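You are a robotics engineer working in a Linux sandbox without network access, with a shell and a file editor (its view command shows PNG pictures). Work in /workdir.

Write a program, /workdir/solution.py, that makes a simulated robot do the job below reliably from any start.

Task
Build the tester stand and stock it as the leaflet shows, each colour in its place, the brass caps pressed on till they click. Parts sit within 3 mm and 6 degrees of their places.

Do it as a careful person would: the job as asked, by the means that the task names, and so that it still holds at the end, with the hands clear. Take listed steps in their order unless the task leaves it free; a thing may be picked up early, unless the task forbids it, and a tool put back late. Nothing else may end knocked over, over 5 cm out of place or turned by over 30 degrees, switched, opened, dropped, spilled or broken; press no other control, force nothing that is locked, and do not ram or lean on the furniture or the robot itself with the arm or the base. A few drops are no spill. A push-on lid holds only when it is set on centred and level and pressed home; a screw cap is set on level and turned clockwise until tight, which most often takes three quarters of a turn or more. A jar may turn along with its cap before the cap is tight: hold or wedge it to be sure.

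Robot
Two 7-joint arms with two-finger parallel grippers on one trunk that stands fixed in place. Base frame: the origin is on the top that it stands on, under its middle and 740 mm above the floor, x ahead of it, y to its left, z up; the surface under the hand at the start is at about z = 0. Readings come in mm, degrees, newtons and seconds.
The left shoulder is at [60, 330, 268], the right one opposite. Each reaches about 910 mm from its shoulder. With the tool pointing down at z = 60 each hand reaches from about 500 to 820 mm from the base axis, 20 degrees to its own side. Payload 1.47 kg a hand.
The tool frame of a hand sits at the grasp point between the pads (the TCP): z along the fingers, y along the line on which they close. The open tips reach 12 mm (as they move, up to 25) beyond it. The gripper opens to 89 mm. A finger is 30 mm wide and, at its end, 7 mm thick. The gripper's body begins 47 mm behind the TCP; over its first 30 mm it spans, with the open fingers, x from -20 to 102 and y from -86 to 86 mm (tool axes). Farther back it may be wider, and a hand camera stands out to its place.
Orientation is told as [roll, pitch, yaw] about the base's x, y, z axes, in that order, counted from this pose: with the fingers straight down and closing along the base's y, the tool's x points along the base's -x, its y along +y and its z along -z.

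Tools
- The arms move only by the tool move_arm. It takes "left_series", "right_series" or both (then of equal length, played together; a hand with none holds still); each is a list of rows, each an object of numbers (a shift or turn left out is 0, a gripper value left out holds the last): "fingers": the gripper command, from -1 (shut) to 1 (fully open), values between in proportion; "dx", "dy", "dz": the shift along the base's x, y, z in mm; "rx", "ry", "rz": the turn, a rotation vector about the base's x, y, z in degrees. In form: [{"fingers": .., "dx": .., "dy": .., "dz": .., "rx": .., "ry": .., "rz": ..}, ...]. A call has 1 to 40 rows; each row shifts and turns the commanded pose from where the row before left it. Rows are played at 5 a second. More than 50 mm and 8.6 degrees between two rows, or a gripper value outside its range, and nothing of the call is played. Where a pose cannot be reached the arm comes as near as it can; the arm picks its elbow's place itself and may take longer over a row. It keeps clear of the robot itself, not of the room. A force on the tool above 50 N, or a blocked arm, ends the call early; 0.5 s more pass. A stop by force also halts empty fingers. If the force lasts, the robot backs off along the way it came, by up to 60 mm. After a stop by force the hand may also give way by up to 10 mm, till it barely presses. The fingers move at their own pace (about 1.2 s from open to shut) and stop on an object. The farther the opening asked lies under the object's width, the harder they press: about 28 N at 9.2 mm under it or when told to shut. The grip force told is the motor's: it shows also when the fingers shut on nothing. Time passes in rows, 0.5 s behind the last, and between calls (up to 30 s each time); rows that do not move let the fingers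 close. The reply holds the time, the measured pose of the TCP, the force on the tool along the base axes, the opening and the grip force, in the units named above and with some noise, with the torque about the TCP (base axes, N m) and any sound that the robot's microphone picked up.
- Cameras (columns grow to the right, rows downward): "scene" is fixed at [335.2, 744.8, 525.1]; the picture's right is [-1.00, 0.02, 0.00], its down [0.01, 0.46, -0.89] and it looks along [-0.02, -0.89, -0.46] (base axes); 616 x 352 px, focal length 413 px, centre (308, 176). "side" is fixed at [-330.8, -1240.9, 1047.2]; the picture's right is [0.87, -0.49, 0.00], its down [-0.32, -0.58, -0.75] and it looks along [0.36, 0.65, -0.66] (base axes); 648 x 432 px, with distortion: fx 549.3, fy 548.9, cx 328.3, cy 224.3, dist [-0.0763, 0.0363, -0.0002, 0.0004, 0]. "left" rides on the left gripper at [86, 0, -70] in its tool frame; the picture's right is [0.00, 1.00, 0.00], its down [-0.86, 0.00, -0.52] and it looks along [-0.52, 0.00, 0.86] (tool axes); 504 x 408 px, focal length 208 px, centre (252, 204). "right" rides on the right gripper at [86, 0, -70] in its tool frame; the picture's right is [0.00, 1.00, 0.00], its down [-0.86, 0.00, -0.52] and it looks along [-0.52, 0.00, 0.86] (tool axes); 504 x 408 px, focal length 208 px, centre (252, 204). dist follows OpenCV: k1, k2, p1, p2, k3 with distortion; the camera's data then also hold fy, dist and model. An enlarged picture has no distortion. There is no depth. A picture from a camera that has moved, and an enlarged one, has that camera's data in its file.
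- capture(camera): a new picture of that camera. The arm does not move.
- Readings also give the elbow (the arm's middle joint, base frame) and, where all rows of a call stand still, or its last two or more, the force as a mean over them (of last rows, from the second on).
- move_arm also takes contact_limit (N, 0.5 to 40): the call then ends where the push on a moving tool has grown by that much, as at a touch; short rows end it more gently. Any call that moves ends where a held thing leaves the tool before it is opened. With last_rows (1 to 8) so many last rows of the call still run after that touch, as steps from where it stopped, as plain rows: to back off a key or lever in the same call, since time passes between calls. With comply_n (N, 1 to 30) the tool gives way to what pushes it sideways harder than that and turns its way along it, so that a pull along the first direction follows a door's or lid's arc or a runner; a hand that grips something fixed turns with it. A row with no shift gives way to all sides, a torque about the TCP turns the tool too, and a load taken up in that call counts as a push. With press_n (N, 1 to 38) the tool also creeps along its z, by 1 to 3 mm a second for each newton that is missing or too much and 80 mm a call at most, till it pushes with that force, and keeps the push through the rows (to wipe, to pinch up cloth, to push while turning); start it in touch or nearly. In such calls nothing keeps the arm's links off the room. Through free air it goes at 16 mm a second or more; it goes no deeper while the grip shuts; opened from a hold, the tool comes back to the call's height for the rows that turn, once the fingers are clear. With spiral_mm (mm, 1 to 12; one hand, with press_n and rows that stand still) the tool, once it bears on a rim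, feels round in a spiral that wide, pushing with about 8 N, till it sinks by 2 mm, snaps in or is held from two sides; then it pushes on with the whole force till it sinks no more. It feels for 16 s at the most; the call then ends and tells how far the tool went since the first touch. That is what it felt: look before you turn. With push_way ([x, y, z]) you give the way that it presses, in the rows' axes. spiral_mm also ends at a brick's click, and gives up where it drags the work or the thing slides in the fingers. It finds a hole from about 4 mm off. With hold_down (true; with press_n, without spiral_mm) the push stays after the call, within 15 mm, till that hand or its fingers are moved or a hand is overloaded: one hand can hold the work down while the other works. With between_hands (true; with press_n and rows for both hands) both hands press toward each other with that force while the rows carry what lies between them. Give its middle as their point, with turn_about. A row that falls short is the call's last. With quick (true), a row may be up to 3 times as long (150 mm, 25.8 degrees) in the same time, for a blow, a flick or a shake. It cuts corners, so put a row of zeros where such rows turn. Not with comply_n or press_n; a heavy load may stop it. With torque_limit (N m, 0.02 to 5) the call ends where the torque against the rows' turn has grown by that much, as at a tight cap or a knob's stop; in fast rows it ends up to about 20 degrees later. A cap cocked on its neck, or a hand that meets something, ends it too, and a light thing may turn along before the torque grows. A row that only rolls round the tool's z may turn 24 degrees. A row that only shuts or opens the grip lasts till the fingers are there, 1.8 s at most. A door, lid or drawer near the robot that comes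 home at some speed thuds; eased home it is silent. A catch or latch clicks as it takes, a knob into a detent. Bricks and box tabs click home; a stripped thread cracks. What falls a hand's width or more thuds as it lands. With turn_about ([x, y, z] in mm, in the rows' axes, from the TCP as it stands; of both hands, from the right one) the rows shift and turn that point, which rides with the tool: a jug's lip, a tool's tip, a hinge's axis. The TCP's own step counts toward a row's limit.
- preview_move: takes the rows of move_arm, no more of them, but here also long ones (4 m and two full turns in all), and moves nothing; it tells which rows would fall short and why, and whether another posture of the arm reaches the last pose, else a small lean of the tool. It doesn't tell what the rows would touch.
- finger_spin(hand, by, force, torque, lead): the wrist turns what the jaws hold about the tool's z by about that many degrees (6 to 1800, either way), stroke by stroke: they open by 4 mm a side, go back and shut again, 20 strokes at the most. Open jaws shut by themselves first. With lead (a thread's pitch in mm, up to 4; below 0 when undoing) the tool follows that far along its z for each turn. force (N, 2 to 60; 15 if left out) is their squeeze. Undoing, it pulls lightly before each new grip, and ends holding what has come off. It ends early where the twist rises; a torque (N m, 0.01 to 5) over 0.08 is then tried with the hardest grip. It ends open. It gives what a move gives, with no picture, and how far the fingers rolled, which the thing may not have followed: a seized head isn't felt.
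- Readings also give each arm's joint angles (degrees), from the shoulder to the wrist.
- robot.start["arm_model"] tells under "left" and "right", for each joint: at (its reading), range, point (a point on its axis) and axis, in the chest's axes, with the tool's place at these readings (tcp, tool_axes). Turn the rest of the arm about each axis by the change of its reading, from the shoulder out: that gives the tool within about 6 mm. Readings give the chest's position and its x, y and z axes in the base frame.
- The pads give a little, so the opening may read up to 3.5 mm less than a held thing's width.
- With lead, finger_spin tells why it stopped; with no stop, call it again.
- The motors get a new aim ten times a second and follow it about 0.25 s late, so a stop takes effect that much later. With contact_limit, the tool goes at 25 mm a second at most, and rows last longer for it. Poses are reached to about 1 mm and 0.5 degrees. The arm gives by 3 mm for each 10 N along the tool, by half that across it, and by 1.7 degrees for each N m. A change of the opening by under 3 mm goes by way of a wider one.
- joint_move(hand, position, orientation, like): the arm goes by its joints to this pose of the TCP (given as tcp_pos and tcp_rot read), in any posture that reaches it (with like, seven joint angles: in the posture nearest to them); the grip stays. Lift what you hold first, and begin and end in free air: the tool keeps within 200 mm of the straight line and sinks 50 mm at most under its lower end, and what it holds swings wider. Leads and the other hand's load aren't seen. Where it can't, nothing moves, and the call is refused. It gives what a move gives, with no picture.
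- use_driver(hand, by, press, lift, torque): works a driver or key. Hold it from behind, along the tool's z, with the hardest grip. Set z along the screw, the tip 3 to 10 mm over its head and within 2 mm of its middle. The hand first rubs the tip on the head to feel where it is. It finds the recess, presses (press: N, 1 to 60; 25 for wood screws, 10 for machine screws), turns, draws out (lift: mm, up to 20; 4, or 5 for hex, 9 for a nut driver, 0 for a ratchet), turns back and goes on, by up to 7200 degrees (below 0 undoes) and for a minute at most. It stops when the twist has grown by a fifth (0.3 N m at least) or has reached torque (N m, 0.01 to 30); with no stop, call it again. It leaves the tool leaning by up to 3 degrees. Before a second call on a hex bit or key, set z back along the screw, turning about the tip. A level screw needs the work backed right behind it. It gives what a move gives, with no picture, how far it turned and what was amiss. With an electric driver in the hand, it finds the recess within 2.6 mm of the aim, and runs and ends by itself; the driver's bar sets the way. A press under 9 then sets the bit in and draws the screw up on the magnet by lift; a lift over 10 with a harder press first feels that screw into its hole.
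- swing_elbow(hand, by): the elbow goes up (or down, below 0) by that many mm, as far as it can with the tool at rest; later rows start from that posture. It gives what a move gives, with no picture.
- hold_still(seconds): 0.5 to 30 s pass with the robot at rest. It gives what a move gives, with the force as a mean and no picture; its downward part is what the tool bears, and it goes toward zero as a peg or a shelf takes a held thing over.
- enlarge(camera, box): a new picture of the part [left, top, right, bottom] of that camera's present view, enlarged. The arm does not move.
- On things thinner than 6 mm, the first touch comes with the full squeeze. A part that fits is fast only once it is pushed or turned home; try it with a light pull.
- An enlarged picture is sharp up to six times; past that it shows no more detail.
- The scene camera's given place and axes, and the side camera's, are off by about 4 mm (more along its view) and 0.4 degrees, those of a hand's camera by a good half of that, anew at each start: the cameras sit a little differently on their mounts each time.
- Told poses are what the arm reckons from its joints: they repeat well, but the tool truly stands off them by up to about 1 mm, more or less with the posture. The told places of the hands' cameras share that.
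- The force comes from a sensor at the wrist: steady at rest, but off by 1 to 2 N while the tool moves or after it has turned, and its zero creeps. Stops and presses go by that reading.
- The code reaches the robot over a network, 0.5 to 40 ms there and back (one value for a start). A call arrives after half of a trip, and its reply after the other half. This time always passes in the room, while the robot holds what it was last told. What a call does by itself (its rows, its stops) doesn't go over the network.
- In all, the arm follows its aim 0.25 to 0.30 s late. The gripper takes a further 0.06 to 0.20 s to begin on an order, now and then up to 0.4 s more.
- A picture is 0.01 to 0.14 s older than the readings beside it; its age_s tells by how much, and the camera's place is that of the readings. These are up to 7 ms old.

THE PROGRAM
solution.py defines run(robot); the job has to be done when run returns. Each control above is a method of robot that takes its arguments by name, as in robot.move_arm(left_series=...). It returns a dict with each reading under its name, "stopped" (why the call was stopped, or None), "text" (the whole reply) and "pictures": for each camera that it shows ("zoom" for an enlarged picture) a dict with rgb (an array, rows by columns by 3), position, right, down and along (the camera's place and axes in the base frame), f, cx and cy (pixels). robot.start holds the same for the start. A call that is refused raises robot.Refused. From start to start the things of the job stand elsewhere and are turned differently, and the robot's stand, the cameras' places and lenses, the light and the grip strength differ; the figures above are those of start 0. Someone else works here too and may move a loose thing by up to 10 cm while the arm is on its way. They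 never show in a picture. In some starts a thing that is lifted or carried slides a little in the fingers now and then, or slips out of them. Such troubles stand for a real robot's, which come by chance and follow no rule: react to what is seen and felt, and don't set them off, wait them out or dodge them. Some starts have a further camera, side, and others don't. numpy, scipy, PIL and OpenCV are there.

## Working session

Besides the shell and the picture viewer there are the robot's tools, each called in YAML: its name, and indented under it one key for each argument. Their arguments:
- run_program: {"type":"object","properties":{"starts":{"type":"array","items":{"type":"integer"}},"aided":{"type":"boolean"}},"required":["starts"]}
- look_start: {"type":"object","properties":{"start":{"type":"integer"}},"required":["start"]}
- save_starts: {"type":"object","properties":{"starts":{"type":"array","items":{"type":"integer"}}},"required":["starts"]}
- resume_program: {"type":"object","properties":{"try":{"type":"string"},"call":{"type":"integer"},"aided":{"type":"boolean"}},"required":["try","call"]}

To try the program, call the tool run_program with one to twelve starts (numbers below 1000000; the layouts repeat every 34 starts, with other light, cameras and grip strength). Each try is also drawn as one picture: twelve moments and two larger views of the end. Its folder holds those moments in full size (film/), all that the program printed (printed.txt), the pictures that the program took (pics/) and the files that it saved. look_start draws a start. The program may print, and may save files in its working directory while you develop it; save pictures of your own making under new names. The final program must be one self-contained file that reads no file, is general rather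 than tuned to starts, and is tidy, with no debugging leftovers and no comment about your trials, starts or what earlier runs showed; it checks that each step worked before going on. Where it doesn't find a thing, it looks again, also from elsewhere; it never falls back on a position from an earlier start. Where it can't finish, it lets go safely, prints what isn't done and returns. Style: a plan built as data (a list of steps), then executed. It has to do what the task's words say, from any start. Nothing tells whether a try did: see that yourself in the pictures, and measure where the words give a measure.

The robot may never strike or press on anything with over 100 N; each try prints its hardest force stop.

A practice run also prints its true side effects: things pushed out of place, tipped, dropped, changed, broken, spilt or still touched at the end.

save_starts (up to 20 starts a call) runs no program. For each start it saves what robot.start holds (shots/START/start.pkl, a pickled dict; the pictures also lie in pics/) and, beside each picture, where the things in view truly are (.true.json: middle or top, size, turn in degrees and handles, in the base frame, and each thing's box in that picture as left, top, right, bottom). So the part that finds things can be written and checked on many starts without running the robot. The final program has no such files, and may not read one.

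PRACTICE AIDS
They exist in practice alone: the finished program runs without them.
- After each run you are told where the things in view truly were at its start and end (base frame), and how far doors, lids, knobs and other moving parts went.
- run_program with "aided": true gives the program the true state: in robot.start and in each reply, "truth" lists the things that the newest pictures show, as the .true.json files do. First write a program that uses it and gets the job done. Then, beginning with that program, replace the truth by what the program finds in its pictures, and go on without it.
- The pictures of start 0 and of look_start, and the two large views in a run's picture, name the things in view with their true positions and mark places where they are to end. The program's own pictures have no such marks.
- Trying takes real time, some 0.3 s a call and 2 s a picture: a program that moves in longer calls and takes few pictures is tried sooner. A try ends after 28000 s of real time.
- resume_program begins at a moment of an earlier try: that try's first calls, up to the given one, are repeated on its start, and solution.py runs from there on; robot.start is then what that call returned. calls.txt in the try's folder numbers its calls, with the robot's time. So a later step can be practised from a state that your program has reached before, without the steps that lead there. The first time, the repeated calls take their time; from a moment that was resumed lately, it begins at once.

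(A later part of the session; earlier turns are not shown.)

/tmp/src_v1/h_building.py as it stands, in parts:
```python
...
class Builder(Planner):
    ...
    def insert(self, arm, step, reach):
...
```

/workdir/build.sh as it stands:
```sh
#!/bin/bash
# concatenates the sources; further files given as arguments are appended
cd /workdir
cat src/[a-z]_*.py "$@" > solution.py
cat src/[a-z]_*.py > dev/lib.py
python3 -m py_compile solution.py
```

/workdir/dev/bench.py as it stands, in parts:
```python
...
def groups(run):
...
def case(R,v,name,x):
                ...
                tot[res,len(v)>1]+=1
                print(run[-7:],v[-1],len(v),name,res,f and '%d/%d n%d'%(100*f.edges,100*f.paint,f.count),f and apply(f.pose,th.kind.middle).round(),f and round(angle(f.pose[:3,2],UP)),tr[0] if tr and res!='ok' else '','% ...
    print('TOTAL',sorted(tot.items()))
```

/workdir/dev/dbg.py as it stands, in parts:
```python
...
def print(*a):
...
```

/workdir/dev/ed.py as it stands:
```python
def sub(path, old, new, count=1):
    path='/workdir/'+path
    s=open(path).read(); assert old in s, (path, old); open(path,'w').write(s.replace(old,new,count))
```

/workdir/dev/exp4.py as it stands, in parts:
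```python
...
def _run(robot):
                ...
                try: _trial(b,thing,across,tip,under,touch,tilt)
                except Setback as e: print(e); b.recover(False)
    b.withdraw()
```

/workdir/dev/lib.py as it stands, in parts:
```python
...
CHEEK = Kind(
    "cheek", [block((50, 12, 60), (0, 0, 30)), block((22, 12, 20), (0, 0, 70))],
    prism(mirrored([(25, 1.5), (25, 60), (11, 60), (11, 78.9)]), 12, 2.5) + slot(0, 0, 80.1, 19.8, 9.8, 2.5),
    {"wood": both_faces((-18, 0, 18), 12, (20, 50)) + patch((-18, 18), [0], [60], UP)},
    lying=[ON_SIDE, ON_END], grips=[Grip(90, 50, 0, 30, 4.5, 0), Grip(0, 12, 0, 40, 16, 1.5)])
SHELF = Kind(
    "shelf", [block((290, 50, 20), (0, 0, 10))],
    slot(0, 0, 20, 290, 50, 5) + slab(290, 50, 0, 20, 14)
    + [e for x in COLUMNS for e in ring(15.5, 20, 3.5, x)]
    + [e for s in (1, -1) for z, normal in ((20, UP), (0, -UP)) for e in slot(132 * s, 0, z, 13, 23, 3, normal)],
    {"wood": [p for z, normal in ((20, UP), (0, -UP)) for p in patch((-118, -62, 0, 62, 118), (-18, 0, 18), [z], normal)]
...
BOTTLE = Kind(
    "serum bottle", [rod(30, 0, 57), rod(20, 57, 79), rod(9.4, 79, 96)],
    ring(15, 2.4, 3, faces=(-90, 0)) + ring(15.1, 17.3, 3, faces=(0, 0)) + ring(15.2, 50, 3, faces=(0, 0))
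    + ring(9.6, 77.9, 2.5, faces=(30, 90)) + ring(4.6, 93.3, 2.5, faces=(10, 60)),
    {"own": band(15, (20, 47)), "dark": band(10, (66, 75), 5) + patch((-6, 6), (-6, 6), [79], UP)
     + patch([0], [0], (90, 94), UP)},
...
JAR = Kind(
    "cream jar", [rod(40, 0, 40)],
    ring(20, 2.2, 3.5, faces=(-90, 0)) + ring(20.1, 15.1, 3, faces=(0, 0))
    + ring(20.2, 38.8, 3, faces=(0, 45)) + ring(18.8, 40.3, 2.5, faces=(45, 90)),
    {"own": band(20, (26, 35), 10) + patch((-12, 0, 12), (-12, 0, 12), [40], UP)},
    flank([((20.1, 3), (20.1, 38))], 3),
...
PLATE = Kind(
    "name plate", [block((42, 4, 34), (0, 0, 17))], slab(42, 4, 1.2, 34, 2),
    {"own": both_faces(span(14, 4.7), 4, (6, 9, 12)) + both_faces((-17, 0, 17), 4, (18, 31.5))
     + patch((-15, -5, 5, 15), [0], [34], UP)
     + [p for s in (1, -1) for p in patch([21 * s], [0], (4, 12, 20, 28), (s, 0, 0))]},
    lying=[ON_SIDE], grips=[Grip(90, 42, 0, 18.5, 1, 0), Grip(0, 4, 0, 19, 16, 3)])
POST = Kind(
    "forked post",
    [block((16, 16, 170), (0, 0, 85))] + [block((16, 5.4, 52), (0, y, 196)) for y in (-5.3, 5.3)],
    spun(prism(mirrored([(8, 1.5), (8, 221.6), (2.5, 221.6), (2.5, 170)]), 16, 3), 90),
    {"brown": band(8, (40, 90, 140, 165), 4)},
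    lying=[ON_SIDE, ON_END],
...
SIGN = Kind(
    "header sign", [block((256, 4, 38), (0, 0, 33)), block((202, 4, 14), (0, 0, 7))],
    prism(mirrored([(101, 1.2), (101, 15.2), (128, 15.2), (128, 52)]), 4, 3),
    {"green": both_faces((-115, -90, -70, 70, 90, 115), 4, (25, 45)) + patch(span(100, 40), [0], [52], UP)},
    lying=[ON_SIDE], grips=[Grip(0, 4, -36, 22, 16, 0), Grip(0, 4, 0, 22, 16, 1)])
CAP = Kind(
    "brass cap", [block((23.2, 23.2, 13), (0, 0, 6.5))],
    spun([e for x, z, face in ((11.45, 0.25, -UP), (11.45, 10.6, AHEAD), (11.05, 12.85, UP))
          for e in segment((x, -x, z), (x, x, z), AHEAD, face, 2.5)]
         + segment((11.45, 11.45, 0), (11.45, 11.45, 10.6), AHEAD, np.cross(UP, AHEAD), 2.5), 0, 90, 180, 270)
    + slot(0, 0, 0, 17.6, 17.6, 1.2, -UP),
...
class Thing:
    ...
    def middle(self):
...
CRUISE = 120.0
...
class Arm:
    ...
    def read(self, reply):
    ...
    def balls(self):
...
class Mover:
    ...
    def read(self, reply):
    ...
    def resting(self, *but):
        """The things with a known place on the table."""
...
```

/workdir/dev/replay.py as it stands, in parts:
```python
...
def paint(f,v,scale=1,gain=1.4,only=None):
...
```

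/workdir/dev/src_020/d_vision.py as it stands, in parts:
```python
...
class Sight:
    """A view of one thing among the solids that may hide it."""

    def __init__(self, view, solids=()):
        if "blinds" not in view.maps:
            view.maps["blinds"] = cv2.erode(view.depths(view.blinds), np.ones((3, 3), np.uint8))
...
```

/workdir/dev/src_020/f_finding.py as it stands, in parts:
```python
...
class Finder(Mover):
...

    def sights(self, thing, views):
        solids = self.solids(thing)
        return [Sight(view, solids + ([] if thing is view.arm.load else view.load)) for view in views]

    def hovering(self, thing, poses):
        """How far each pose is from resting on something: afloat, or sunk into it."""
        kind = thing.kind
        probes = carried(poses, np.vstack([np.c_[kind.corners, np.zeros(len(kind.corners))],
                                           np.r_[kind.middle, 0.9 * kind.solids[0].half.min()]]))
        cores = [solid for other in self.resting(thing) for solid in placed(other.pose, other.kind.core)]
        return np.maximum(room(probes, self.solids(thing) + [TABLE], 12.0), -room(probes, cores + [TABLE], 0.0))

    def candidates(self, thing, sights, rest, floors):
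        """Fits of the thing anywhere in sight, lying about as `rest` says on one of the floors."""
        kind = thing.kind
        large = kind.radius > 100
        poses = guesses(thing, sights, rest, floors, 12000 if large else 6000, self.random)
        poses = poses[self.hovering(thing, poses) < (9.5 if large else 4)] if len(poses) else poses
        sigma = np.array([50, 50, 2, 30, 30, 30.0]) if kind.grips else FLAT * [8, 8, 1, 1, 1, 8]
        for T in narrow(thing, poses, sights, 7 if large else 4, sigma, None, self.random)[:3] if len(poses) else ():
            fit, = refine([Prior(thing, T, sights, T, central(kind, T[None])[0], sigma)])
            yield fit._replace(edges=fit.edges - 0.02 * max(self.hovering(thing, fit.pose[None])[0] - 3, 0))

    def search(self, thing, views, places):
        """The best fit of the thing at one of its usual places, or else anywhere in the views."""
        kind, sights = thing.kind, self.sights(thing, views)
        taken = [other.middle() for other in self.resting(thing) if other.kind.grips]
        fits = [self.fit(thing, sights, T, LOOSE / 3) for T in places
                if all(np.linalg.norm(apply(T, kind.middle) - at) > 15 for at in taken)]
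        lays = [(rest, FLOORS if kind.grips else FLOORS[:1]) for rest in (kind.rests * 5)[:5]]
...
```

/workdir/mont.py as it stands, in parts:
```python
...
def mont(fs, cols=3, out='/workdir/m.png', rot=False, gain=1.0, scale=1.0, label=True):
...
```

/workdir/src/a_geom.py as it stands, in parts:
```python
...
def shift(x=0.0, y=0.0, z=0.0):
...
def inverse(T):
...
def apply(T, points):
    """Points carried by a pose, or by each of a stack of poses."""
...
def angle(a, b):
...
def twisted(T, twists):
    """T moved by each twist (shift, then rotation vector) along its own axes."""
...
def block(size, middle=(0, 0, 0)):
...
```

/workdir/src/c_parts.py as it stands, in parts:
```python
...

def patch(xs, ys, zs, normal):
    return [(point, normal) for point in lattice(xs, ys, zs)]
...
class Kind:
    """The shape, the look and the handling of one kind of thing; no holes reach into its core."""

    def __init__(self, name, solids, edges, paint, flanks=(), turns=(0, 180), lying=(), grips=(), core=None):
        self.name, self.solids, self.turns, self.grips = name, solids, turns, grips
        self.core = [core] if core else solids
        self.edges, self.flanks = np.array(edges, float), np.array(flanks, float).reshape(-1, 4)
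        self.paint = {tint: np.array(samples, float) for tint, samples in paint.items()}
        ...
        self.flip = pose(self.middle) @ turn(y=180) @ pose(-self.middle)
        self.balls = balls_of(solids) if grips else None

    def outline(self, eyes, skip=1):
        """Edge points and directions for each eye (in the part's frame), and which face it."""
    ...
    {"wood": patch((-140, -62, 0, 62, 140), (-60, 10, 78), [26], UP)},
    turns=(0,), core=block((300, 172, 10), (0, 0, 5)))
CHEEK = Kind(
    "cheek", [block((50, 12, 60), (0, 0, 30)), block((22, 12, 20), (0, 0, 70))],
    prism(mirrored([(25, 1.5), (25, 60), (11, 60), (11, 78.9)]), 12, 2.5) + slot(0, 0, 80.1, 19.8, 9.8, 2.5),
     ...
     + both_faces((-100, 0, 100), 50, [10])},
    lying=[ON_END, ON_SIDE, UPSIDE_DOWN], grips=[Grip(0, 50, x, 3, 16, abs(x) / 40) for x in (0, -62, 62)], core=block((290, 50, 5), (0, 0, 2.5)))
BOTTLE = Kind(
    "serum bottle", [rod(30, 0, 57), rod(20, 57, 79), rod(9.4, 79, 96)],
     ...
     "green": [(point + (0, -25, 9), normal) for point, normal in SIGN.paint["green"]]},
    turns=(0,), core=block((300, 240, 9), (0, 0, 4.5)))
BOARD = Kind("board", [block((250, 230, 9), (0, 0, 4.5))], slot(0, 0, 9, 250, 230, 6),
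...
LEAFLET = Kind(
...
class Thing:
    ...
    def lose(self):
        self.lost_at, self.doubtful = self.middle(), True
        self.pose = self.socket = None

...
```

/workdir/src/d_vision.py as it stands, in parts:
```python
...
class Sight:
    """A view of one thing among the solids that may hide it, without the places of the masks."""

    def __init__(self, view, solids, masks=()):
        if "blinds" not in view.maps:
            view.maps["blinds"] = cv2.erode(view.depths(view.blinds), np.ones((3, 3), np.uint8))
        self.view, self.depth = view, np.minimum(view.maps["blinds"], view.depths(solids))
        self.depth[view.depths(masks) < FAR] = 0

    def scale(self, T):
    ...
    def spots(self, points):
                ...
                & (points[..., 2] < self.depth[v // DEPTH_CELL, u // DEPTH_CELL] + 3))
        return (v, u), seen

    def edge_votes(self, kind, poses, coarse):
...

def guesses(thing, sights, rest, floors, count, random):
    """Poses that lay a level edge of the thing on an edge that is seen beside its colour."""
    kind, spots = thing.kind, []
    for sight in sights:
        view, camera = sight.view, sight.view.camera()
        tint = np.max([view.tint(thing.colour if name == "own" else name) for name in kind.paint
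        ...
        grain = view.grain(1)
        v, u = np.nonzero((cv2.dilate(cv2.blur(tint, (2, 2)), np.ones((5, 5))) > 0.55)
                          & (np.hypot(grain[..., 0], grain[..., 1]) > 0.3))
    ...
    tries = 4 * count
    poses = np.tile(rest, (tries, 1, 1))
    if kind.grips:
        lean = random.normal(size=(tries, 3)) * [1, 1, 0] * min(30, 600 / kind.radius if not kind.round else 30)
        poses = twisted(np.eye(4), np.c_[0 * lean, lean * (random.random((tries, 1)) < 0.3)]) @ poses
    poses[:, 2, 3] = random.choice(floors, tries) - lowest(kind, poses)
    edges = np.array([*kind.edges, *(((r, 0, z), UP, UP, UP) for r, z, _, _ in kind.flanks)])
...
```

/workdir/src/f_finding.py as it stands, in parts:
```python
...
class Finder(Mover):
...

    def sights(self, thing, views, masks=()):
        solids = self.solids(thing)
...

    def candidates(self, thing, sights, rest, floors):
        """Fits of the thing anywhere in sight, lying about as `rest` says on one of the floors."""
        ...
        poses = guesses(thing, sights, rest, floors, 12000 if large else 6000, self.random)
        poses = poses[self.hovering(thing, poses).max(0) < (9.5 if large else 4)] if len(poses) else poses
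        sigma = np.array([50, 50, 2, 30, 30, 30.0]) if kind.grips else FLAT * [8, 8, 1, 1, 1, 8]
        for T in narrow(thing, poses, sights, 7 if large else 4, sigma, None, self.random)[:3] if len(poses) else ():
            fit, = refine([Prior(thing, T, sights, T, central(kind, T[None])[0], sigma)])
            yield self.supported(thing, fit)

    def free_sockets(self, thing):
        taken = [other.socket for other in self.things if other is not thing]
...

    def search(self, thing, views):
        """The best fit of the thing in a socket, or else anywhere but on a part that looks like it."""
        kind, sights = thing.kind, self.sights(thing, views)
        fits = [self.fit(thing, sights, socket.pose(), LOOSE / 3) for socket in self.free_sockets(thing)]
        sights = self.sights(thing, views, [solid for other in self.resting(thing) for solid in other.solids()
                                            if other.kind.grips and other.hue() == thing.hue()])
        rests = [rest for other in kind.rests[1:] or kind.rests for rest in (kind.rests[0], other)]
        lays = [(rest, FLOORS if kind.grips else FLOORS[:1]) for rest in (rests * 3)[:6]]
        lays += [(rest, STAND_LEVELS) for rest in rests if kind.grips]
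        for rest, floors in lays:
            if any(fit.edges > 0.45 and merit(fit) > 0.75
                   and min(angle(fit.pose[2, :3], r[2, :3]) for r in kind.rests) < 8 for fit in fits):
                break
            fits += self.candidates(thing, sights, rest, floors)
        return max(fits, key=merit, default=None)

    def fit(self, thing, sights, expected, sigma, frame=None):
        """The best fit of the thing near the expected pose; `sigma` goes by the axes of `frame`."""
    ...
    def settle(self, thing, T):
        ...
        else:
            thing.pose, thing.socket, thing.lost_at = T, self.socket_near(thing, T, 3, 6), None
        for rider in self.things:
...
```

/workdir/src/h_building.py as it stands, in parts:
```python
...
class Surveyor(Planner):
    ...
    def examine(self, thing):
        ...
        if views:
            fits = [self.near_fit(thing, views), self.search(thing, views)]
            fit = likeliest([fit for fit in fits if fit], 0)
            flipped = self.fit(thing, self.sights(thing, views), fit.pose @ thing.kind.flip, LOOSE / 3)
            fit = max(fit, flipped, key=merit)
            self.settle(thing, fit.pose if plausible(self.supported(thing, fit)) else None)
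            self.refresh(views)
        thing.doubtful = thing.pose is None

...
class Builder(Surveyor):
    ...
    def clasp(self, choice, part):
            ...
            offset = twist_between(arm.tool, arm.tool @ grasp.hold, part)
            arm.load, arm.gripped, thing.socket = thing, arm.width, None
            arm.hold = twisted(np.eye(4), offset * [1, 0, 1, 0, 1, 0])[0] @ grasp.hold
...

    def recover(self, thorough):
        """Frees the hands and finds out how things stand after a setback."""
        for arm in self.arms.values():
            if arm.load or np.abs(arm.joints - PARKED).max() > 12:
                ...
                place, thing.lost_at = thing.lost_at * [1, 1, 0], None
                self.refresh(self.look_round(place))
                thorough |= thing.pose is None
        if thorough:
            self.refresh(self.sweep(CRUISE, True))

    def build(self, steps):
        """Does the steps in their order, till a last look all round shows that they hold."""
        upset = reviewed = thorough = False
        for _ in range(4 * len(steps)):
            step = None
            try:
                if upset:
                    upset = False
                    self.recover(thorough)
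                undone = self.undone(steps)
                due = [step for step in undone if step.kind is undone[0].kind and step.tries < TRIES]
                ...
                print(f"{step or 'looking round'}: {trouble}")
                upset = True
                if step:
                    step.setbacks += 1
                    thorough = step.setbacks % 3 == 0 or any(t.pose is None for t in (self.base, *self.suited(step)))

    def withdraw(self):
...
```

```bash
cd /workdir; grep -h TOTAL /tmp/b0?.txt; python3 - <<'E'
import sys; sys.path.insert(0,'dev')
from ed import sub
sub('src/c_parts.py','''def patch(xs, ys, zs, normal):''','''def wire(solid):
    """Short strokes (n, 2, 3) along the edges of a solid."""
    x, y, z = solid.half
    edges = np.array(ring(x, -z, 5) + ring(x, z, 5) if solid.round else slab(2 * x, 2 * y, -z, z, 5))
    return apply(solid.pose, edges[:, :1] + edges[:, 1:2] * [[-2.6], [2.6]])


def patch(xs, ys, zs, normal):''')
sub('src/c_parts.py','''    """The shape, the look and the handling of one kind of thing; no holes reach into its core."""

    def __init__(self, name, solids, edges, paint, flanks=(), turns=(0, 180), lying=(), grips=(), core=None):
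        self.name, self.solids, self.turns, self.grips = name, solids, turns, grips
        self.core = [core] if core else solids
''','''    """The shape, the look and the handling of one kind of thing."""

    def __init__(self, name, solids, edges, paint, flanks=(), turns=(0, 180), lying=(), grips=(), holes=()):
        self.name, self.solids, self.holes, self.turns, self.grips = name, solids, holes, turns, grips
        self.strokes = np.vstack([wire(solid) for solid in (*solids, *holes)])
''')
sub('src/c_parts.py','''    def outline(self, eyes, skip=1):''','''    def depth(self, points):
        """How deep each point (in the part's frame) lies in its material; below 0 outside."""
        inside = -np.min([solid_distance(solid, points) for solid in self.solids], 0)
        for hole in self.holes:
            inside = np.minimum(inside, solid_distance(hole, points))
        return inside

    def outline(self, eyes, skip=1):''')
sub('src/c_parts.py','''turns=(0,), core=block((300, 172, 10), (0, 0, 5)))''','''turns=(0,),
    holes=[s for x in COLUMNS for s in (*placed(shift(x, -32), [rod(41.3, 10, 26)]), block((43, 5, 16), (x, -72, 18)))]
    + [s for k in (1, -1) for s in (block((13, 51, 16), (132 * k, 26, 18)), block((17, 17, 16), (110 * k, 70, 18)))])''')
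sub('src/c_parts.py',''' for x in (0, -62, 62)], core=block((290, 50, 5), (0, 0, 2.5)))''',''' for x in (0, -62, 62)],
    holes=[s for x in COLUMNS for s in placed(shift(x), [rod(31, 5, 20)])] + [block((13, 23, 20), (x, 0, 10)) for x in (-132, 132)])''')
sub('src/c_parts.py','''turns=(0,), core=block((300, 240, 9), (0, 0, 4.5)))''','''turns=(0,),
    holes=[s for _, T, (x, y, z) in RACK_PLACES for s in placed(T, [block((x - 8, y - 8, z), (0, 0, z / 2))])])''')
sub('src/d_vision.py','''    """A view of one thing among the solids that may hide it, without the places of the masks."""

    def __init__(self, view, solids, masks=()):
''','''    """A view of one thing among the solids that may hide it."""

    def __init__(self, view, solids):
''')
sub('src/d_vision.py','''        self.depth[view.depths(masks) < FAR] = 0
''','''        self.free = np.ones(view.size[::-1], bool)

    def blank(self, solids, strokes):
        """Leaves out what other things account for: where these solids are, and these edges."""
        view = self.view
        self.depth[cv2.dilate(np.uint8(view.depths(solids) < FAR), np.ones((3, 3))) > 0] = 0
        strokes = apply(inverse(view.camera()), strokes)
        strokes = strokes[strokes[..., 2].min(1) > 30]
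        widths = np.clip(np.round(2.5 * view.f / strokes[:, 0, 2]), 3, 9)
        drawn = np.zeros(self.free.shape, np.uint8)
        for width in np.unique(widths):
            lines = np.round(view.pixels(strokes[widths == width]) * 4).astype(np.int32)
            cv2.polylines(drawn, lines, False, 1, int(width) - 1, shift=2)
        self.free = drawn == 0
        return self
''')
sub('src/d_vision.py','''        return (v, u), seen
''','''        return (v, u), seen & self.free[v, u]
''')
sub('src/d_vision.py','''        v, u = np.nonzero((cv2.dilate(''','''        v, u = np.nonzero(sight.free & (cv2.dilate(''')
s=open('src/f_finding.py').read()
a=s.index("    def sights(self, thing, views, masks=()):"); z=s.index("    def candidates(")
s=s[:a]+'''    def sights(self, thing, views):
        solids = self.solids(thing)
        return [Sight(view, solids + ([] if thing is view.arm.load else view.load)) for view in views]

    def strict_sights(self, thing, views):
        """Sights without the parts of the thing's colour, and without the edges of all else."""
        others = self.resting(thing)
        twins = [solid for other in others if other.kind.grips and other.hue() == thing.hue() for solid in other.solids()]
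        strokes = np.vstack([np.zeros((0, 2, 3)), *(apply(other.pose, other.kind.strokes) for other in others)])
        return [sight.blank(twins, strokes) for sight in self.sights(thing, views)]

    def sinking(self, thing, balls):
        """How deep each set of balls sinks into the table or another thing; below 0 it is afloat."""
        depth = -balls[..., 2]
        for other in self.resting(thing):
            points = apply(inverse(other.pose), balls[..., :3])
            near = (np.abs(points - other.kind.middle) < np.ptp(other.kind.corners, axis=0) / 2 + 25).all(-1)
            if other.kind is not LEAFLET:
                depth[near] = np.maximum(depth[near], other.kind.depth(points[near]))
        return (depth + balls[..., 3]).max(-1)

    def vetted(self, thing, fit):
        """The fit, marked down as far as it shows little of the thing, or has it afloat or sunk in."""
        sunk = self.sinking(thing, carried(fit.pose, thing.kind.balls))
        flaw = max(sunk - 2, -sunk / 2 - 2, 0) if thing.kind.grips else 0
        shown = fit.count / (fit.count + 0.08 * len(thing.kind.edges))
        return fit._replace(edges=max(fit.edges * shown - 0.03 * flaw, 0) * (flaw < 5))

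'''+s[z:]
open('src/f_finding.py','w').write(s)
sub('src/f_finding.py','''        poses = poses[self.hovering(thing, poses).max(0) < (9.5 if large else 4)] if len(poses) else poses
''','''        probes = np.vstack([np.c_[kind.corners, np.zeros(len(kind.corners))], np.r_[kind.middle, kind.solids[0].half.min()]])
        sunk = self.sinking(thing, carried(poses, probes))
        poses = poses[(sunk < 5) & (sunk > (-10 if large else -5))]
''')
sub('src/f_finding.py','yield self.supported(thing, fit)','yield self.vetted(thing, fit)')
sub('src/f_finding.py','''        kind, sights = thing.kind, self.sights(thing, views)
        fits = [self.fit(thing, sights, socket.pose(), LOOSE / 3) for socket in self.free_sockets(thing)]
        sights = self.sights(thing, views, [solid for other in self.resting(thing) for solid in other.solids()
                                            if other.kind.grips and other.hue() == thing.hue()])
''','''        kind, sights = thing.kind, self.sights(thing, views)
        fits = [self.vetted(thing, self.fit(thing, sights, socket.pose(), LOOSE / 3)) for socket in self.free_sockets(thing)]
        sights = self.strict_sights(thing, views)
''')
sub('src/h_building.py','self.supported(thing, fit)','self.vetted(thing, fit)')
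sub('src/c_parts.py','self.balls = balls_of(solids) if grips else None','self.balls = balls_of(solids, 16 if grips else 100)')
E
./build.sh; cat > dev/runb.sh <<'E'
#!/bin/bash
cd /workdir/dev; export OMP_NUM_THREADS=1 OPENBLAS_NUM_THREADS=1
(timeout 560 python3 bench.py 025_start{5,14,17,19,0,2} > /tmp/$1a.txt 2>&1 & timeout 560 python3 bench.py 025_start{7,8,11,13,16,18} > /tmp/$1b.txt 2>&1; wait); cat /tmp/$1?.txt | grep -v " ok \| none \|TOTAL\| ? " | cut -c1-130; cat /tmp/$1?.txt | grep -o " ok \| none \| miss \| off \| PHANTOM \| ? " | sort | uniq -c | tr '\n' ' '
E
chmod +x dev/runb.sh; dev/runb.sh b1
```

```text
TOTAL [(('?', False), 1), (('?', True), 7), (('PHANTOM', False), 5), (('PHANTOM', True), 11), (('miss', False), 1), (('miss', True), 1), (('none', False), 1), (('none', True), 1), (('off', False), 2), (('ok', False), 9), (('ok', True), 19)]
TOTAL [(('?', False), 6), (('?', True), 9), (('PHANTOM', False), 3), (('PHANTOM', True), 7), (('miss', False), 2), (('none', False), 2), (('off', False), 1), (('off', True), 1), (('ok', False), 10), (('ok', True), 31)]
start14 59 1 cheek PHANTOM 39/83 n91 [ 310. -269.   33.] 93 [ 403. -340.   22.] 3s
start14 72 4 green name plate miss 53/0 n237 [ 334. -337.   27.] 1 [ 423. -338.   11.] 5s
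start17 57 1 cheek PHANTOM 43/80 n59 [ 401. -513.   52.] 18 [ 472. -524.   38.] 3s
start17 86 4 cheek miss 17/87 n62 [ 341. -400.   49.] 0 [ 472. -524.   38.] 7s
start17 117 4 cheek PHANTOM 27/83 n76 [ 256. -400.   48.] 1 [ 472. -524.   38.] 8s
start17 127 4 cheek PHANTOM 32/83 n91 [ 260. -400.   48.] 1 [ 472. -524.   38.] 7s
start19 151 1 shelf PHANTOM 63/54 n266 [-1329. -1490.    25.] 7 [ 506. -370.   33.] 1s
start19 179 4 shelf PHANTOM 61/45 n126 [563. 838.  32.] 102 [ 506. -370.   33.] 9s
_start0 339 1 green cream jar off 42/90 n107 [407. 254.  27.] 19 [405. 253.  20.] 3s
_start0 820 1 green name plate miss 0/0 n0 [ 253. -475.   25.] 0 [ 441. -421.   15.] 0s
_start0 906 1 green name plate off 47/72 n54 [ 451. -406.   24.] 3 [ 441. -421.   15.] 2s
_start7 79 1 cheek PHANTOM 53/67 n52 [ 337. -168.   35.] 92 [ 169. -393.   31.] 3s
_start7 87 4 cheek PHANTOM 38/90 n190 [ 361. -467.   49.] 4 [ 169. -393.   31.] 6s
_start7 117 1 cheek PHANTOM 45/68 n59 [ 291. -173.   33.] 93 [ 169. -393.   31.] 3s
_start7 196 1 cheek PHANTOM 49/63 n50 [530.   6.  43.] 20 [ 169. -393.   31.] 2s
_start7 317 4 cheek PHANTOM 53/69 n112 [536.  62.  11.] 87 [347. -67.  50.] 4s
_start8 81 1 cheek PHANTOM 42/67 n62 [263.  50.  33.] 86 [282. -93.  43.] 3s
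_start8 602 1 forked post PHANTOM 57/77 n182 [ 348. -161.   17.] 91 [434. -58. 120.] 1s
start11 118 1 shelf off 70/75 n203 [ 424. -522.   40.] 97 [ 427. -514.   50.] 2s
start11 147 12 shelf miss 23/96 n607 [ 362. -501.   40.] 99 [ 427. -514.   50.] 22s
start11 158 4 shelf off 29/83 n548 [ 444. -528.   45.] 98 [ 427. -514.   50.] 10s
start11 190 12 shelf off 32/94 n758 [ 425. -522.   44.] 98 [ 427. -514.   50.] 19s
start13 750 4 green serum bottle miss 0/82 n175 [ 308. -150.  123.] 0 [ 307. -150.  123.] 6s
start18 234 4 green serum bottle miss 15/68 n299 [ 444. -124.   46.] 164 [ 312. -152.  123.] 6s
start18 236 1 green serum bottle miss 26/59 n51 [ 315. -157.  139.] 38 [ 312. -152.  123.] 3s
     18  ?       13  PHANTOM        7  miss        9  none        5  off       78  ok  
```

```bash
cd /workdir; python3 - <<'E'
import sys; sys.path.insert(0,'dev')
from ed import sub
s=open('src/f_finding.py').read()
a=s.index("    def sinking(self, thing, balls):"); z=s.index("        flaw = max(sunk")
s=s[:a]+'''    def sinking(self, thing, probes):
        """How deep each set of points sinks into the table or another thing; below 0 it is afloat."""
        depth = -probes[..., 2]
        for other in self.resting(thing):
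            points = apply(inverse(other.pose), probes)
            near = (np.abs(points - other.kind.middle) < np.ptp(other.kind.corners, axis=0) / 2 + 25).all(-1)
            if other.kind is not LEAFLET:
                depth[near] = np.maximum(depth[near], other.kind.depth(points[near]))
        return depth.max(-1)

    def vetted(self, thing, fit):
        """The fit, marked down as far as it shows little of the thing, or has it afloat or sunk in."""
        sunk = self.sinking(thing, apply(fit.pose, np.vstack([thing.kind.strokes.mean(1), thing.kind.balls[:, :3]])))
'''+s[z:]
open('src/f_finding.py','w').write(s)
sub('src/f_finding.py','''        probes = np.vstack([np.c_[kind.corners, np.zeros(len(kind.corners))], np.r_[kind.middle, kind.solids[0].half.min()]])
        sunk = self.sinking(thing, carried(poses, probes))
        poses = poses[(sunk < 5) & (sunk > (-10 if large else -5))]
''','''        sunk = self.sinking(thing, apply(poses, np.vstack([kind.corners, kind.middle])))
        poses = poses[(sunk < 5) & (sunk > (-10 if large else -5)) & (np.linalg.norm(poses[:, :3, 3], axis=1) < 1050)]
''')
E
./build.sh; cat /tmp/b1?.txt | grep " ok " | awk '{for(i=1;i<=NF;i++) if($i=="ok"){print $3,$(i-1),$(i+1),$(i+2)}}' | sort -k2,2 -k1,1n | awk '{if($2!=p){printf "\n%s:",$2;p=$2} printf " %s:%s%s",$1,$3,$4}'; python3 -c "
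import sys; sys.path.insert(0,'dev'); from lib import *
print(); print([(k.name,len(k.edges),len(k.flanks)) for k in (CHEEK,SHELF,BOTTLE,JAR,PLATE,POST,SIGN,CAP)])"
cat > dev/show.py <<'E'
from bench import *
ims=[]
for a in sys.argv[1:]:
    run,n,name=a.split(':'); name=name.replace('_',' ')
    for R,v,names,x in groups('025_start'+run):
        if v[-1]==int(n):
            b,th,views,tr=case(R,v,name,x); f=b.search(th,views); th.pose=f.pose; print(a,'%d/%d n%d'%(100*f.edges,100*f.paint,f.count),th.middle(),[[t['centre'],t['yaw'],t['tilt']] for t in R.L[v[-1]]['truth'] if tr and np.linalg.norm(t['centre']-tr[0])<5])
            for w in views[-4:]:
                im=paint(b,w,only=[th])
                for c in tr[:1]: cv2.circle(im,tuple(w.pixels(apply(inverse(w.camera()),c)).astype(int).tolist()),5,(255,255,0),1)
                cv2.putText(im,a,(3,13),0,.45,(0,255,255),1); ims.append(im)
mont(ims,4)
E
cd dev; python3 show.py 17:86:cheek 17:127:cheek 7:87:cheek 11:158:shelf && echo ok
```

```text
bottle: 1:48/32n45 1:51/83n83 1:52/82n74 1:55/83n89 1:55/83n90 1:57/83n86 4:59/95n351 4:61/95n324 4:61/95n331 4:61/95n334 4:61/95n350 4:62/96n353 4:63/93n345 4:64/94n341 11:57/81n340 11:61/96n644 11:63/94n592 11:66/96n639 12:58/90n727
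cheek: 1:53/83n109 4:54/94n386 4:54/94n391 4:59/85n175 4:67/91n346 11:58/94n467 11:66/92n362 12:53/96n763 12:64/90n375 12:65/93n437
jar: 1:57/88n76 4:50/94n511 4:61/96n509 4:64/97n453 4:64/97n510 10:60/97n684
plate: 1:50/94n70 4:55/97n214 4:58/83n280 4:67/92n300 4:67/98n300 4:69/96n299 4:71/39n248 11:62/96n552
post: 1:56/65n108 11:65/93n558 11:66/95n774
shelf: 1:32/86n263 1:63/77n156 1:74/90n220 1:79/93n270 1:79/93n281 1:80/92n269 4:46/93n88 4:55/96n424 4:76/98n1269 9:77/95n491 10:84/97n1679 12:83/98n2122 12:85/98n2050
sign: 1:67/83n126 1:68/72n147 1:70/75n142 1:72/66n169 4:70/90n741 4:70/91n606 4:71/87n656 4:71/92n648 4:71/92n686 4:73/91n761 4:73/92n769 11:71/92n1550 11:74/92n1080 11:75/92n1418 12:65/78n1385 12:72/93n1414 12:74/91n1381 12:76/79n1316 12:76/93n1386
[('cheek', 270, 0), ('shelf', 448, 0), ('serum bottle', 131, 25), ('cream jar', 167, 12), ('name plate', 156, 0), ('forked post', 422, 0), ('header sign', 416, 0), ('brass cap', 184, 0)]
17:86:cheek 16/91 n222 [ 411.2 -331.1   58. ] [[[472.0, -524.0, 38.0], 93.0, 83]]
17:127:cheek 37/83 n91 [ 259.8 -399.8   47.7] [[[472.0, -524.0, 38.0], 93.0, 83]]
7:87:cheek 38/90 n190 [ 361.2 -467.5   48.7] [[[169.0, -393.0, 31.0], -89.0, 112]]
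11:158:shelf 41/84 n552 [ 444.4 -528.3   45.2] [[[427.0, -514.0, 50.0], -18.0, 59]]
ok
```

View /workdir/m.png

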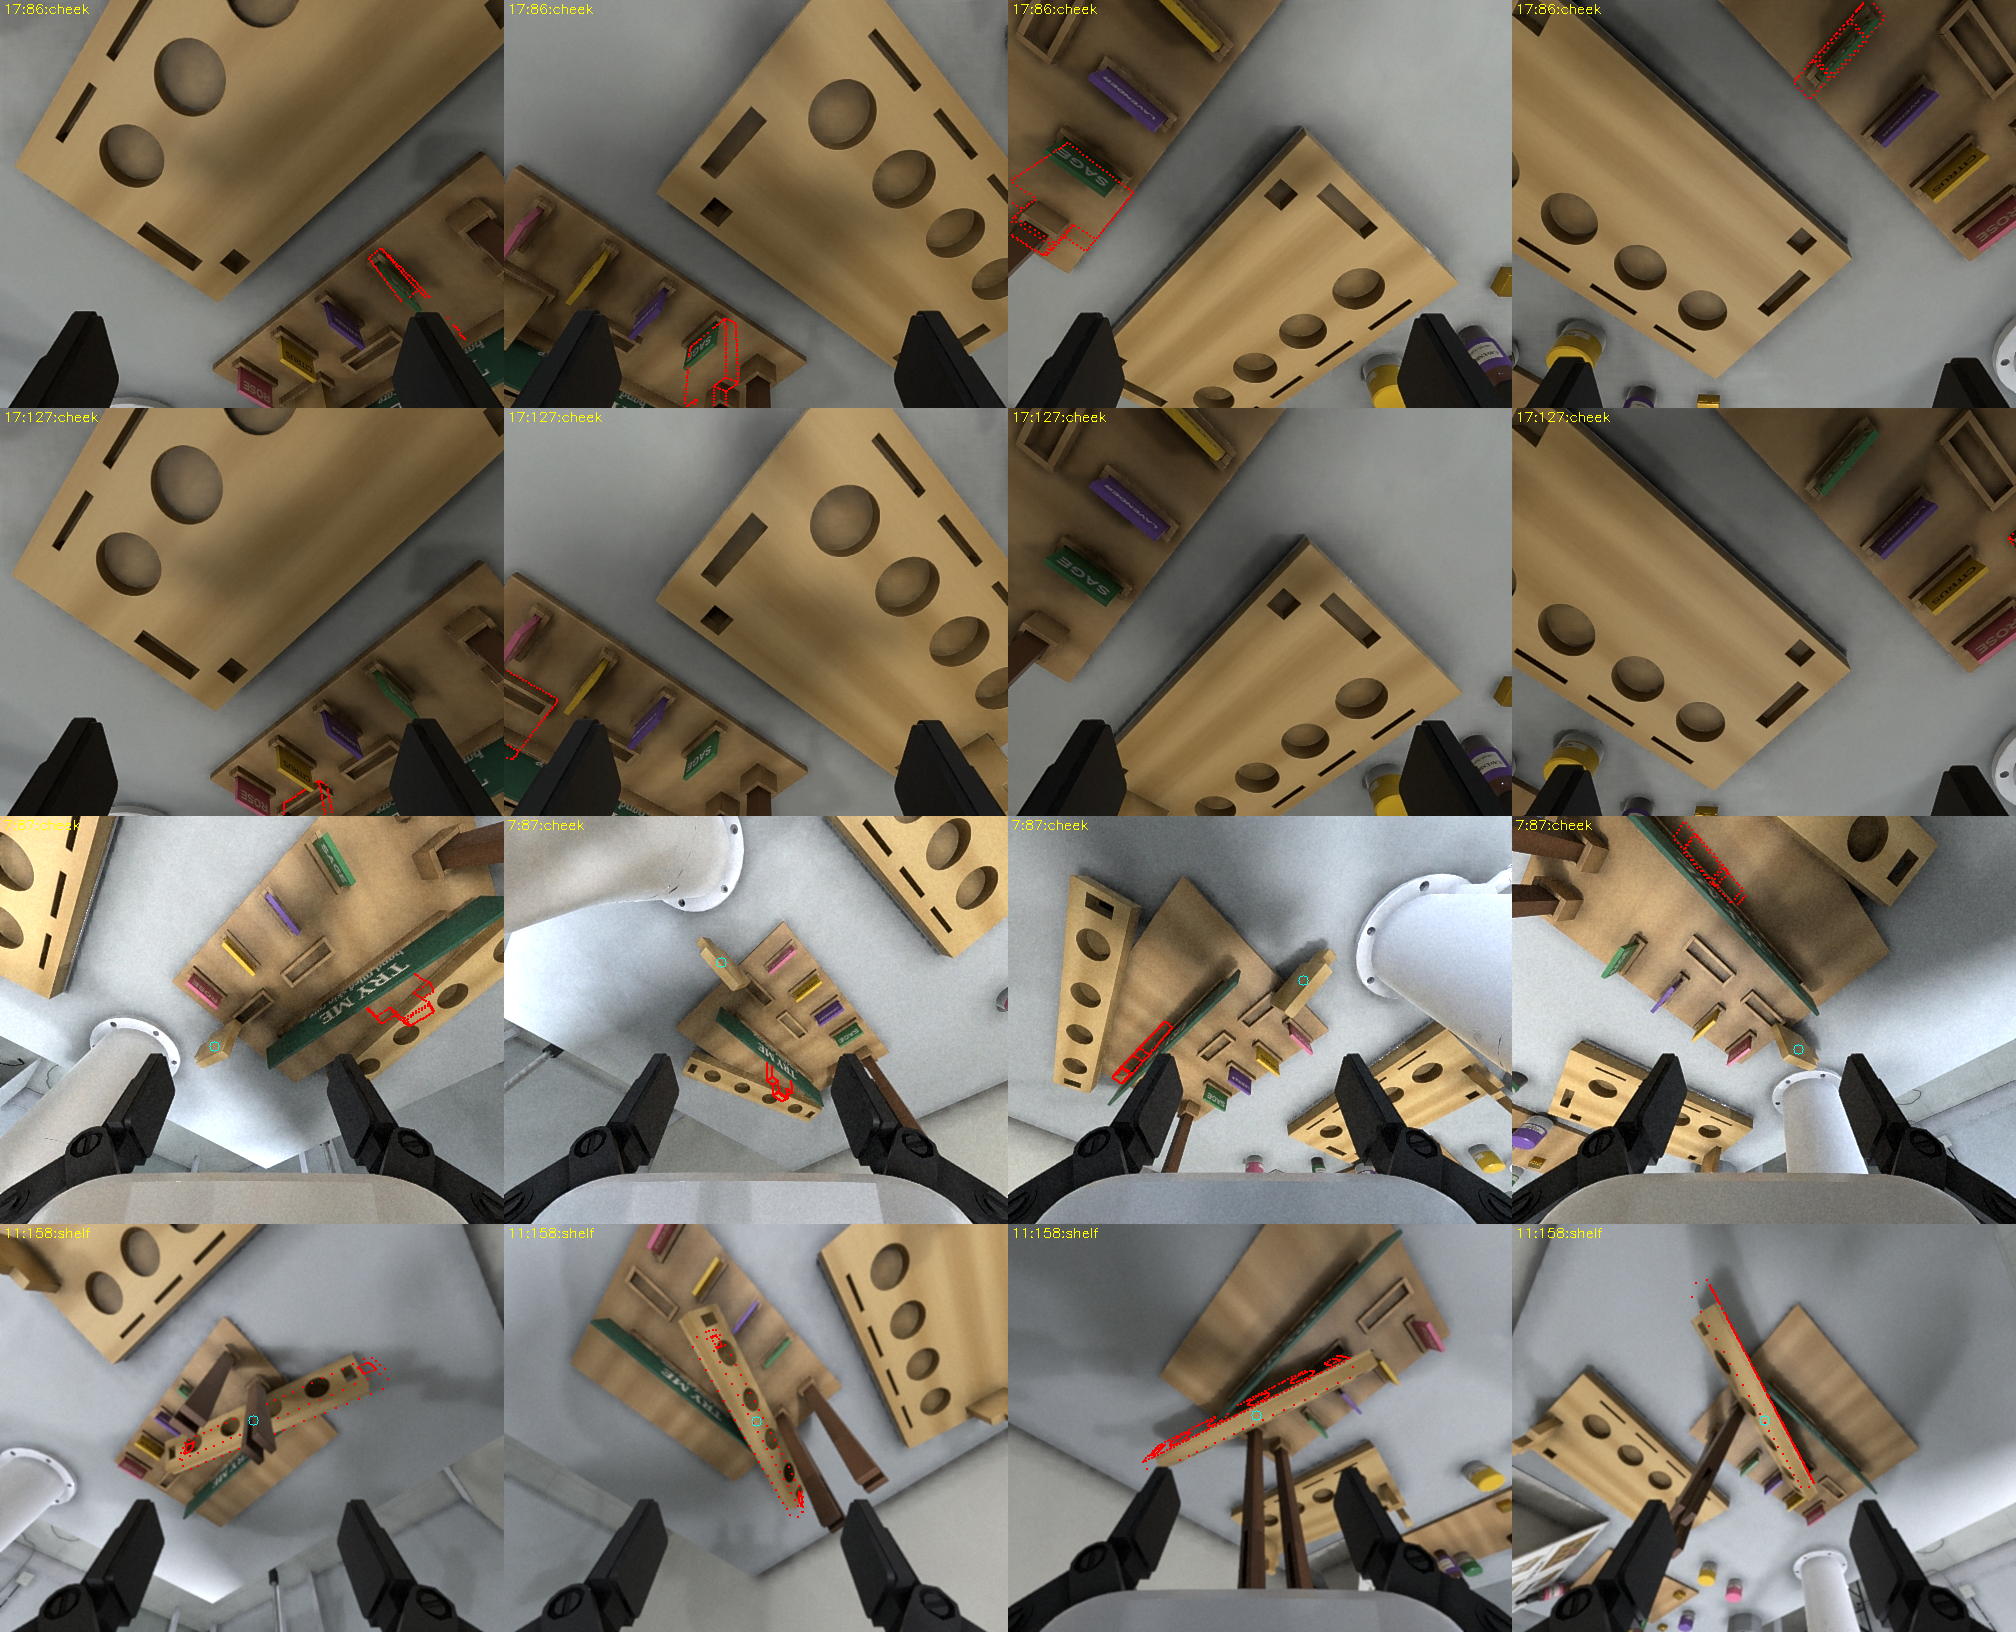

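```bash
cd /workdir; python3 - <<'E'
import sys; sys.path.insert(0,'dev')
from ed import sub
sub('src/d_vision.py','def guesses(thing, sights, rest, floors, count, random):','def guesses(thing, sights, rest, floors, lean, count, random):')
sub('src/d_vision.py','''    """Poses that lay a level edge of the thing on an edge that is seen beside its colour."""''','''    """Poses that lay a level edge of the thing on an edge that is seen beside its colour.

    The thing is tipped from its rest, so that one of its ends may be raised by about `lean`.
    """''')
sub('src/d_vision.py','''    poses = np.tile(rest, (tries, 1, 1))
    if kind.grips:
        lean = random.normal(size=(tries, 3)) * [1, 1, 0] * min(30, 600 / kind.radius if not kind.round else 30)
        poses = twisted(np.eye(4), np.c_[0 * lean, lean * (random.random((tries, 1)) < 0.3)]) @ poses
''','''    extent = np.ptp(apply(rest, kind.corners), axis=0)
    tips = random.normal(size=(tries, 3)) * np.minimum(np.degrees(lean / extent[[1, 0, 2]]), 30) * [1, 1, 0]
    tips[:, :2] *= random.random((tries, 2)) < lean / 60
    poses = twisted(np.eye(4), np.c_[0 * tips, tips]) @ rest
''')
s=open('src/f_finding.py').read()
a=s.index("    def vetted(self, thing, fit):"); z=s.index("    def free_sockets(")
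s=s[:a]+'''    def vetted(self, thing, fit):
        """The fit, marked down as far as it shows little of the thing, or has it afloat or sunk in.

        A wooden part has to show by its outline alone, as there is wood all about.
        """
        kind = thing.kind
        sunk = self.sinking(thing, apply(fit.pose, np.vstack([kind.strokes.mean(1), kind.balls[:, :3]])))
        flaw = max(sunk - 2, -sunk / 2 - 2, 0) if kind.grips else 0
        edges = fit.edges * fit.count / (fit.count + 0.08 * len(kind.edges)) - 0.03 * flaw
        least = 0.42 if kind in (CHEEK, SHELF, POST) else 0
        return fit._replace(edges=edges if flaw < 5 and edges > least else 0)

    def tried(self, thing, views, T):
        """The vetted fit of the thing close to this pose."""
        sights = self.sights if self.socket_near(thing, T, 5, 8) else self.strict_sights
        return self.vetted(thing, self.fit(thing, sights(thing, views), T, LOOSE / 3))

    def candidates(self, thing, sights, rest, floors, lean):
        """Fits of the thing anywhere in sight, lying about as `rest` says on one of the floors."""
        kind = thing.kind
        large = kind.radius > 100
        poses = guesses(thing, sights, rest, floors, lean, 12000 if large else 6000, self.random)
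        sunk = self.sinking(thing, apply(poses, np.vstack([kind.corners, kind.middle])))
        poses = poses[(sunk < 5) & (sunk > (-10 if large else -5)) & (np.linalg.norm(poses[:, :3, 3], axis=1) < 1050)]
        sigma = np.array([50, 50, 2 + lean / 30, 30, 30, 30.0]) if kind.grips else FLAT * [8, 8, 1, 1, 1, 8]
        for T in narrow(thing, poses, sights, 7 if large else 4, sigma, None, self.random)[:3] if len(poses) else ():
            fit, = refine([Prior(thing, T, sights, T, central(kind, T[None])[0], sigma)])
            yield self.vetted(thing, fit)

'''+s[z:]
a=s.index("    def search(self, thing, views):"); z=s.index("    def fit(self, thing, sights")
s=s[:a]+'''    def search(self, thing, views):
        """The best fit of the thing: in a socket, lying squarely, up on the stand, or leaning."""
        kind, sights = thing.kind, self.strict_sights(thing, views)
        fits = [self.tried(thing, views, socket.pose()) for socket in self.free_sockets(thing)]
        rests = [rest for other in kind.rests[1:] or kind.rests for rest in (kind.rests[0], other)]
        lays = [(rest, FLOORS[:1], 0) for rest in rests * 3]
        if kind.grips:
            lays = ([(rest, FLOORS, 15) for rest in (rests * 3)[:6]] + [(rest, STAND_LEVELS, 15) for rest in rests]
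                    + [(rest, FLOORS, 45) for rest in kind.rests * 2])
        for lay in lays:
            if any(fit.edges > 0.45 and merit(fit) > 0.75 + 0.15 * (kind in (CHEEK, SHELF))
                   and min(angle(fit.pose[2, :3], r[2, :3]) for r in kind.rests) < 8 for fit in fits):
                break
            fits += self.candidates(thing, sights, *lay)
        return max(fits, key=merit, default=None)

'''+s[z:]
open('src/f_finding.py','w').write(s)
sub('src/f_finding.py','''            thing.pose, thing.socket, thing.lost_at = T, self.socket_near(thing, T, 3, 6), None''','''            thing.pose, thing.socket = T, self.socket_near(thing, T, 3, 6)''')
sub('src/c_parts.py','''        self.lost_at, self.doubtful = self.middle(), True
        self.pose = self.socket = None''','''        self.lost_at = self.middle() if self.lost_at is None else self.lost_at
        self.pose, self.socket, self.doubtful = None, None, True''')
sub('src/h_building.py','arm.load, arm.gripped, thing.socket = thing, arm.width, None','arm.load, arm.gripped, thing.socket, thing.lost_at = thing, arm.width, None, None')
sub('src/h_building.py','''            fits = [self.near_fit(thing, views), self.search(thing, views)]
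            fit = likeliest([fit for fit in fits if fit], 0)
            flipped = self.fit(thing, self.sights(thing, views), fit.pose @ thing.kind.flip, LOOSE / 3)
            fit = max(fit, flipped, key=merit)
            self.settle(thing, fit.pose if plausible(self.vetted(thing, fit)) else None)
            self.refresh(views)
''','''            poses = [fit.pose for fit in (self.near_fit(thing, views), self.search(thing, views)) if fit]
            fit = max((self.tried(thing, views, T @ way) for T in poses for way in (np.eye(4), thing.kind.flip)), key=merit)
            self.settle(thing, fit.pose if plausible(fit) else None)
            if thing.pose is not None:
                self.track(thing, views)
            self.refresh(views)
''')
sub('src/h_building.py','''    def recover(self, thorough):
        """Frees the hands and finds out how things stand after a setback."""
''','''    def recover(self, step):
        """Frees the hands and finds out how things stand after a setback in this step, if any."""
''')
sub('src/h_building.py','''                self.refresh(self.look_round(place))
                thorough |= thing.pose is None
        if thorough:
            self.refresh(self.sweep(CRUISE, True))
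''','''                self.refresh(self.look_round(place))
        stuck = step and step.setbacks % 3 == 0
        if stuck or self.missing():
            views = self.sweep(CRUISE, True)
            for thing in self.suited(step) if stuck and views else ():
                if thing.doubtful and thing.pose is not None and not thing.socket:
                    self.settle(thing, None)
            self.refresh(views)
''')
sub('src/h_building.py','''        upset = reviewed = thorough = False
        for _ in range(4 * len(steps)):
            step = None
            try:
                if upset:
                    upset = False
                    self.recover(thorough)
''','''        upset, reviewed, last = False, False, None
        for _ in range(4 * len(steps)):
            step = None
            try:
                if upset:
                    upset = False
                    self.recover(last)
''')
sub('src/h_building.py','''                upset = True
                if step:
                    step.setbacks += 1
                    thorough = step.setbacks % 3 == 0 or any(t.pose is None for t in (self.base, *self.suited(step)))
''','''                upset, last = True, step
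                if step:
                    step.setbacks += 1
''')
E
sed -i 's/b.recover(False)/b.recover(None)/' dev/t16.py dev/exp4.py; ./build.sh; dev/runb.sh b2
```

```text
start14 59 1 cheek PHANTOM 42/83 n92 [ 310. -269.   32.] 90 [ 403. -340.   22.] 5s
start14 72 4 green name plate miss 14/30 n56 [ 442. -321.    1.] 95 [ 423. -338.   11.] 7s
start17 57 1 cheek PHANTOM 42/80 n61 [ 436. -518.   75.] 19 [ 472. -524.   38.] 5s
start17 86 4 cheek miss 0/95 n264 [ 443. -329.   32.] 55 [ 472. -524.   38.] 12s
start17 117 4 cheek miss 0/95 n369 [ 352. -215.   20.] 87 [ 472. -524.   38.] 12s
start17 127 4 cheek miss 0/96 n214 [ 438. -332.   37.] 32 [ 472. -524.   38.] 10s
start19 107 1 shelf off 73/75 n267 [ 512. -374.   33.] 75 [ 506. -370.   33.] 8s
start19 146 4 shelf miss 0/97 n668 [341. -45.  20.] 18 [ 506. -370.   33.] 15s
start19 151 1 shelf miss 0/89 n123 [246. -35.  40.] 13 [ 506. -370.   33.] 6s
_start0 339 1 green cream jar off 45/85 n123 [406. 250.  27.] 6 [405. 253.  20.] 0s
_start0 820 1 green name plate miss 0/0 n0 [ 253. -475.   25.] 0 [ 441. -421.   15.] 0s
_start0 906 1 green name plate off 50/63 n47 [ 433. -409.   35.] 90 [ 441. -421.   15.] 3s
_start7 79 1 cheek miss 0/83 n32 [ 222. -198.   45.] 92 [ 169. -393.   31.] 4s
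_start7 117 1 cheek PHANTOM 43/67 n55 [ 309. -173.   38.] 101 [ 169. -393.   31.] 4s
_start7 196 1 cheek PHANTOM 54/62 n59 [530.  74.  11.] 90 [ 169. -393.   31.] 4s
_start7 317 4 cheek PHANTOM 56/80 n123 [537.  54.  11.] 89 [347. -67.  50.] 9s
_start8 81 1 cheek off 45/86 n106 [262. -91.  29.] 87 [282. -93.  43.] 5s
_start8 602 1 forked post PHANTOM 59/74 n188 [ 347. -161.   16.] 89 [434. -58. 120.] 1s
start11 118 1 shelf off 70/75 n207 [ 425. -521.   37.] 97 [ 427. -514.   50.] 3s
start13 187 1 green serum bottle PHANTOM 28/70 n35 [281.  22.  81.] 14 [321.   2. 138.] 6s
start18 172 1 green serum bottle off 55/83 n89 [414.  19.  19.] 91 [414.  21.  15.] 1s
start18 234 4 green serum bottle miss 15/30 n364 [ 450. -132.   51.] 39 [ 312. -152.  123.] 10s
     22  ?        7  PHANTOM        9  miss        5  none        6  off       81  ok  
```

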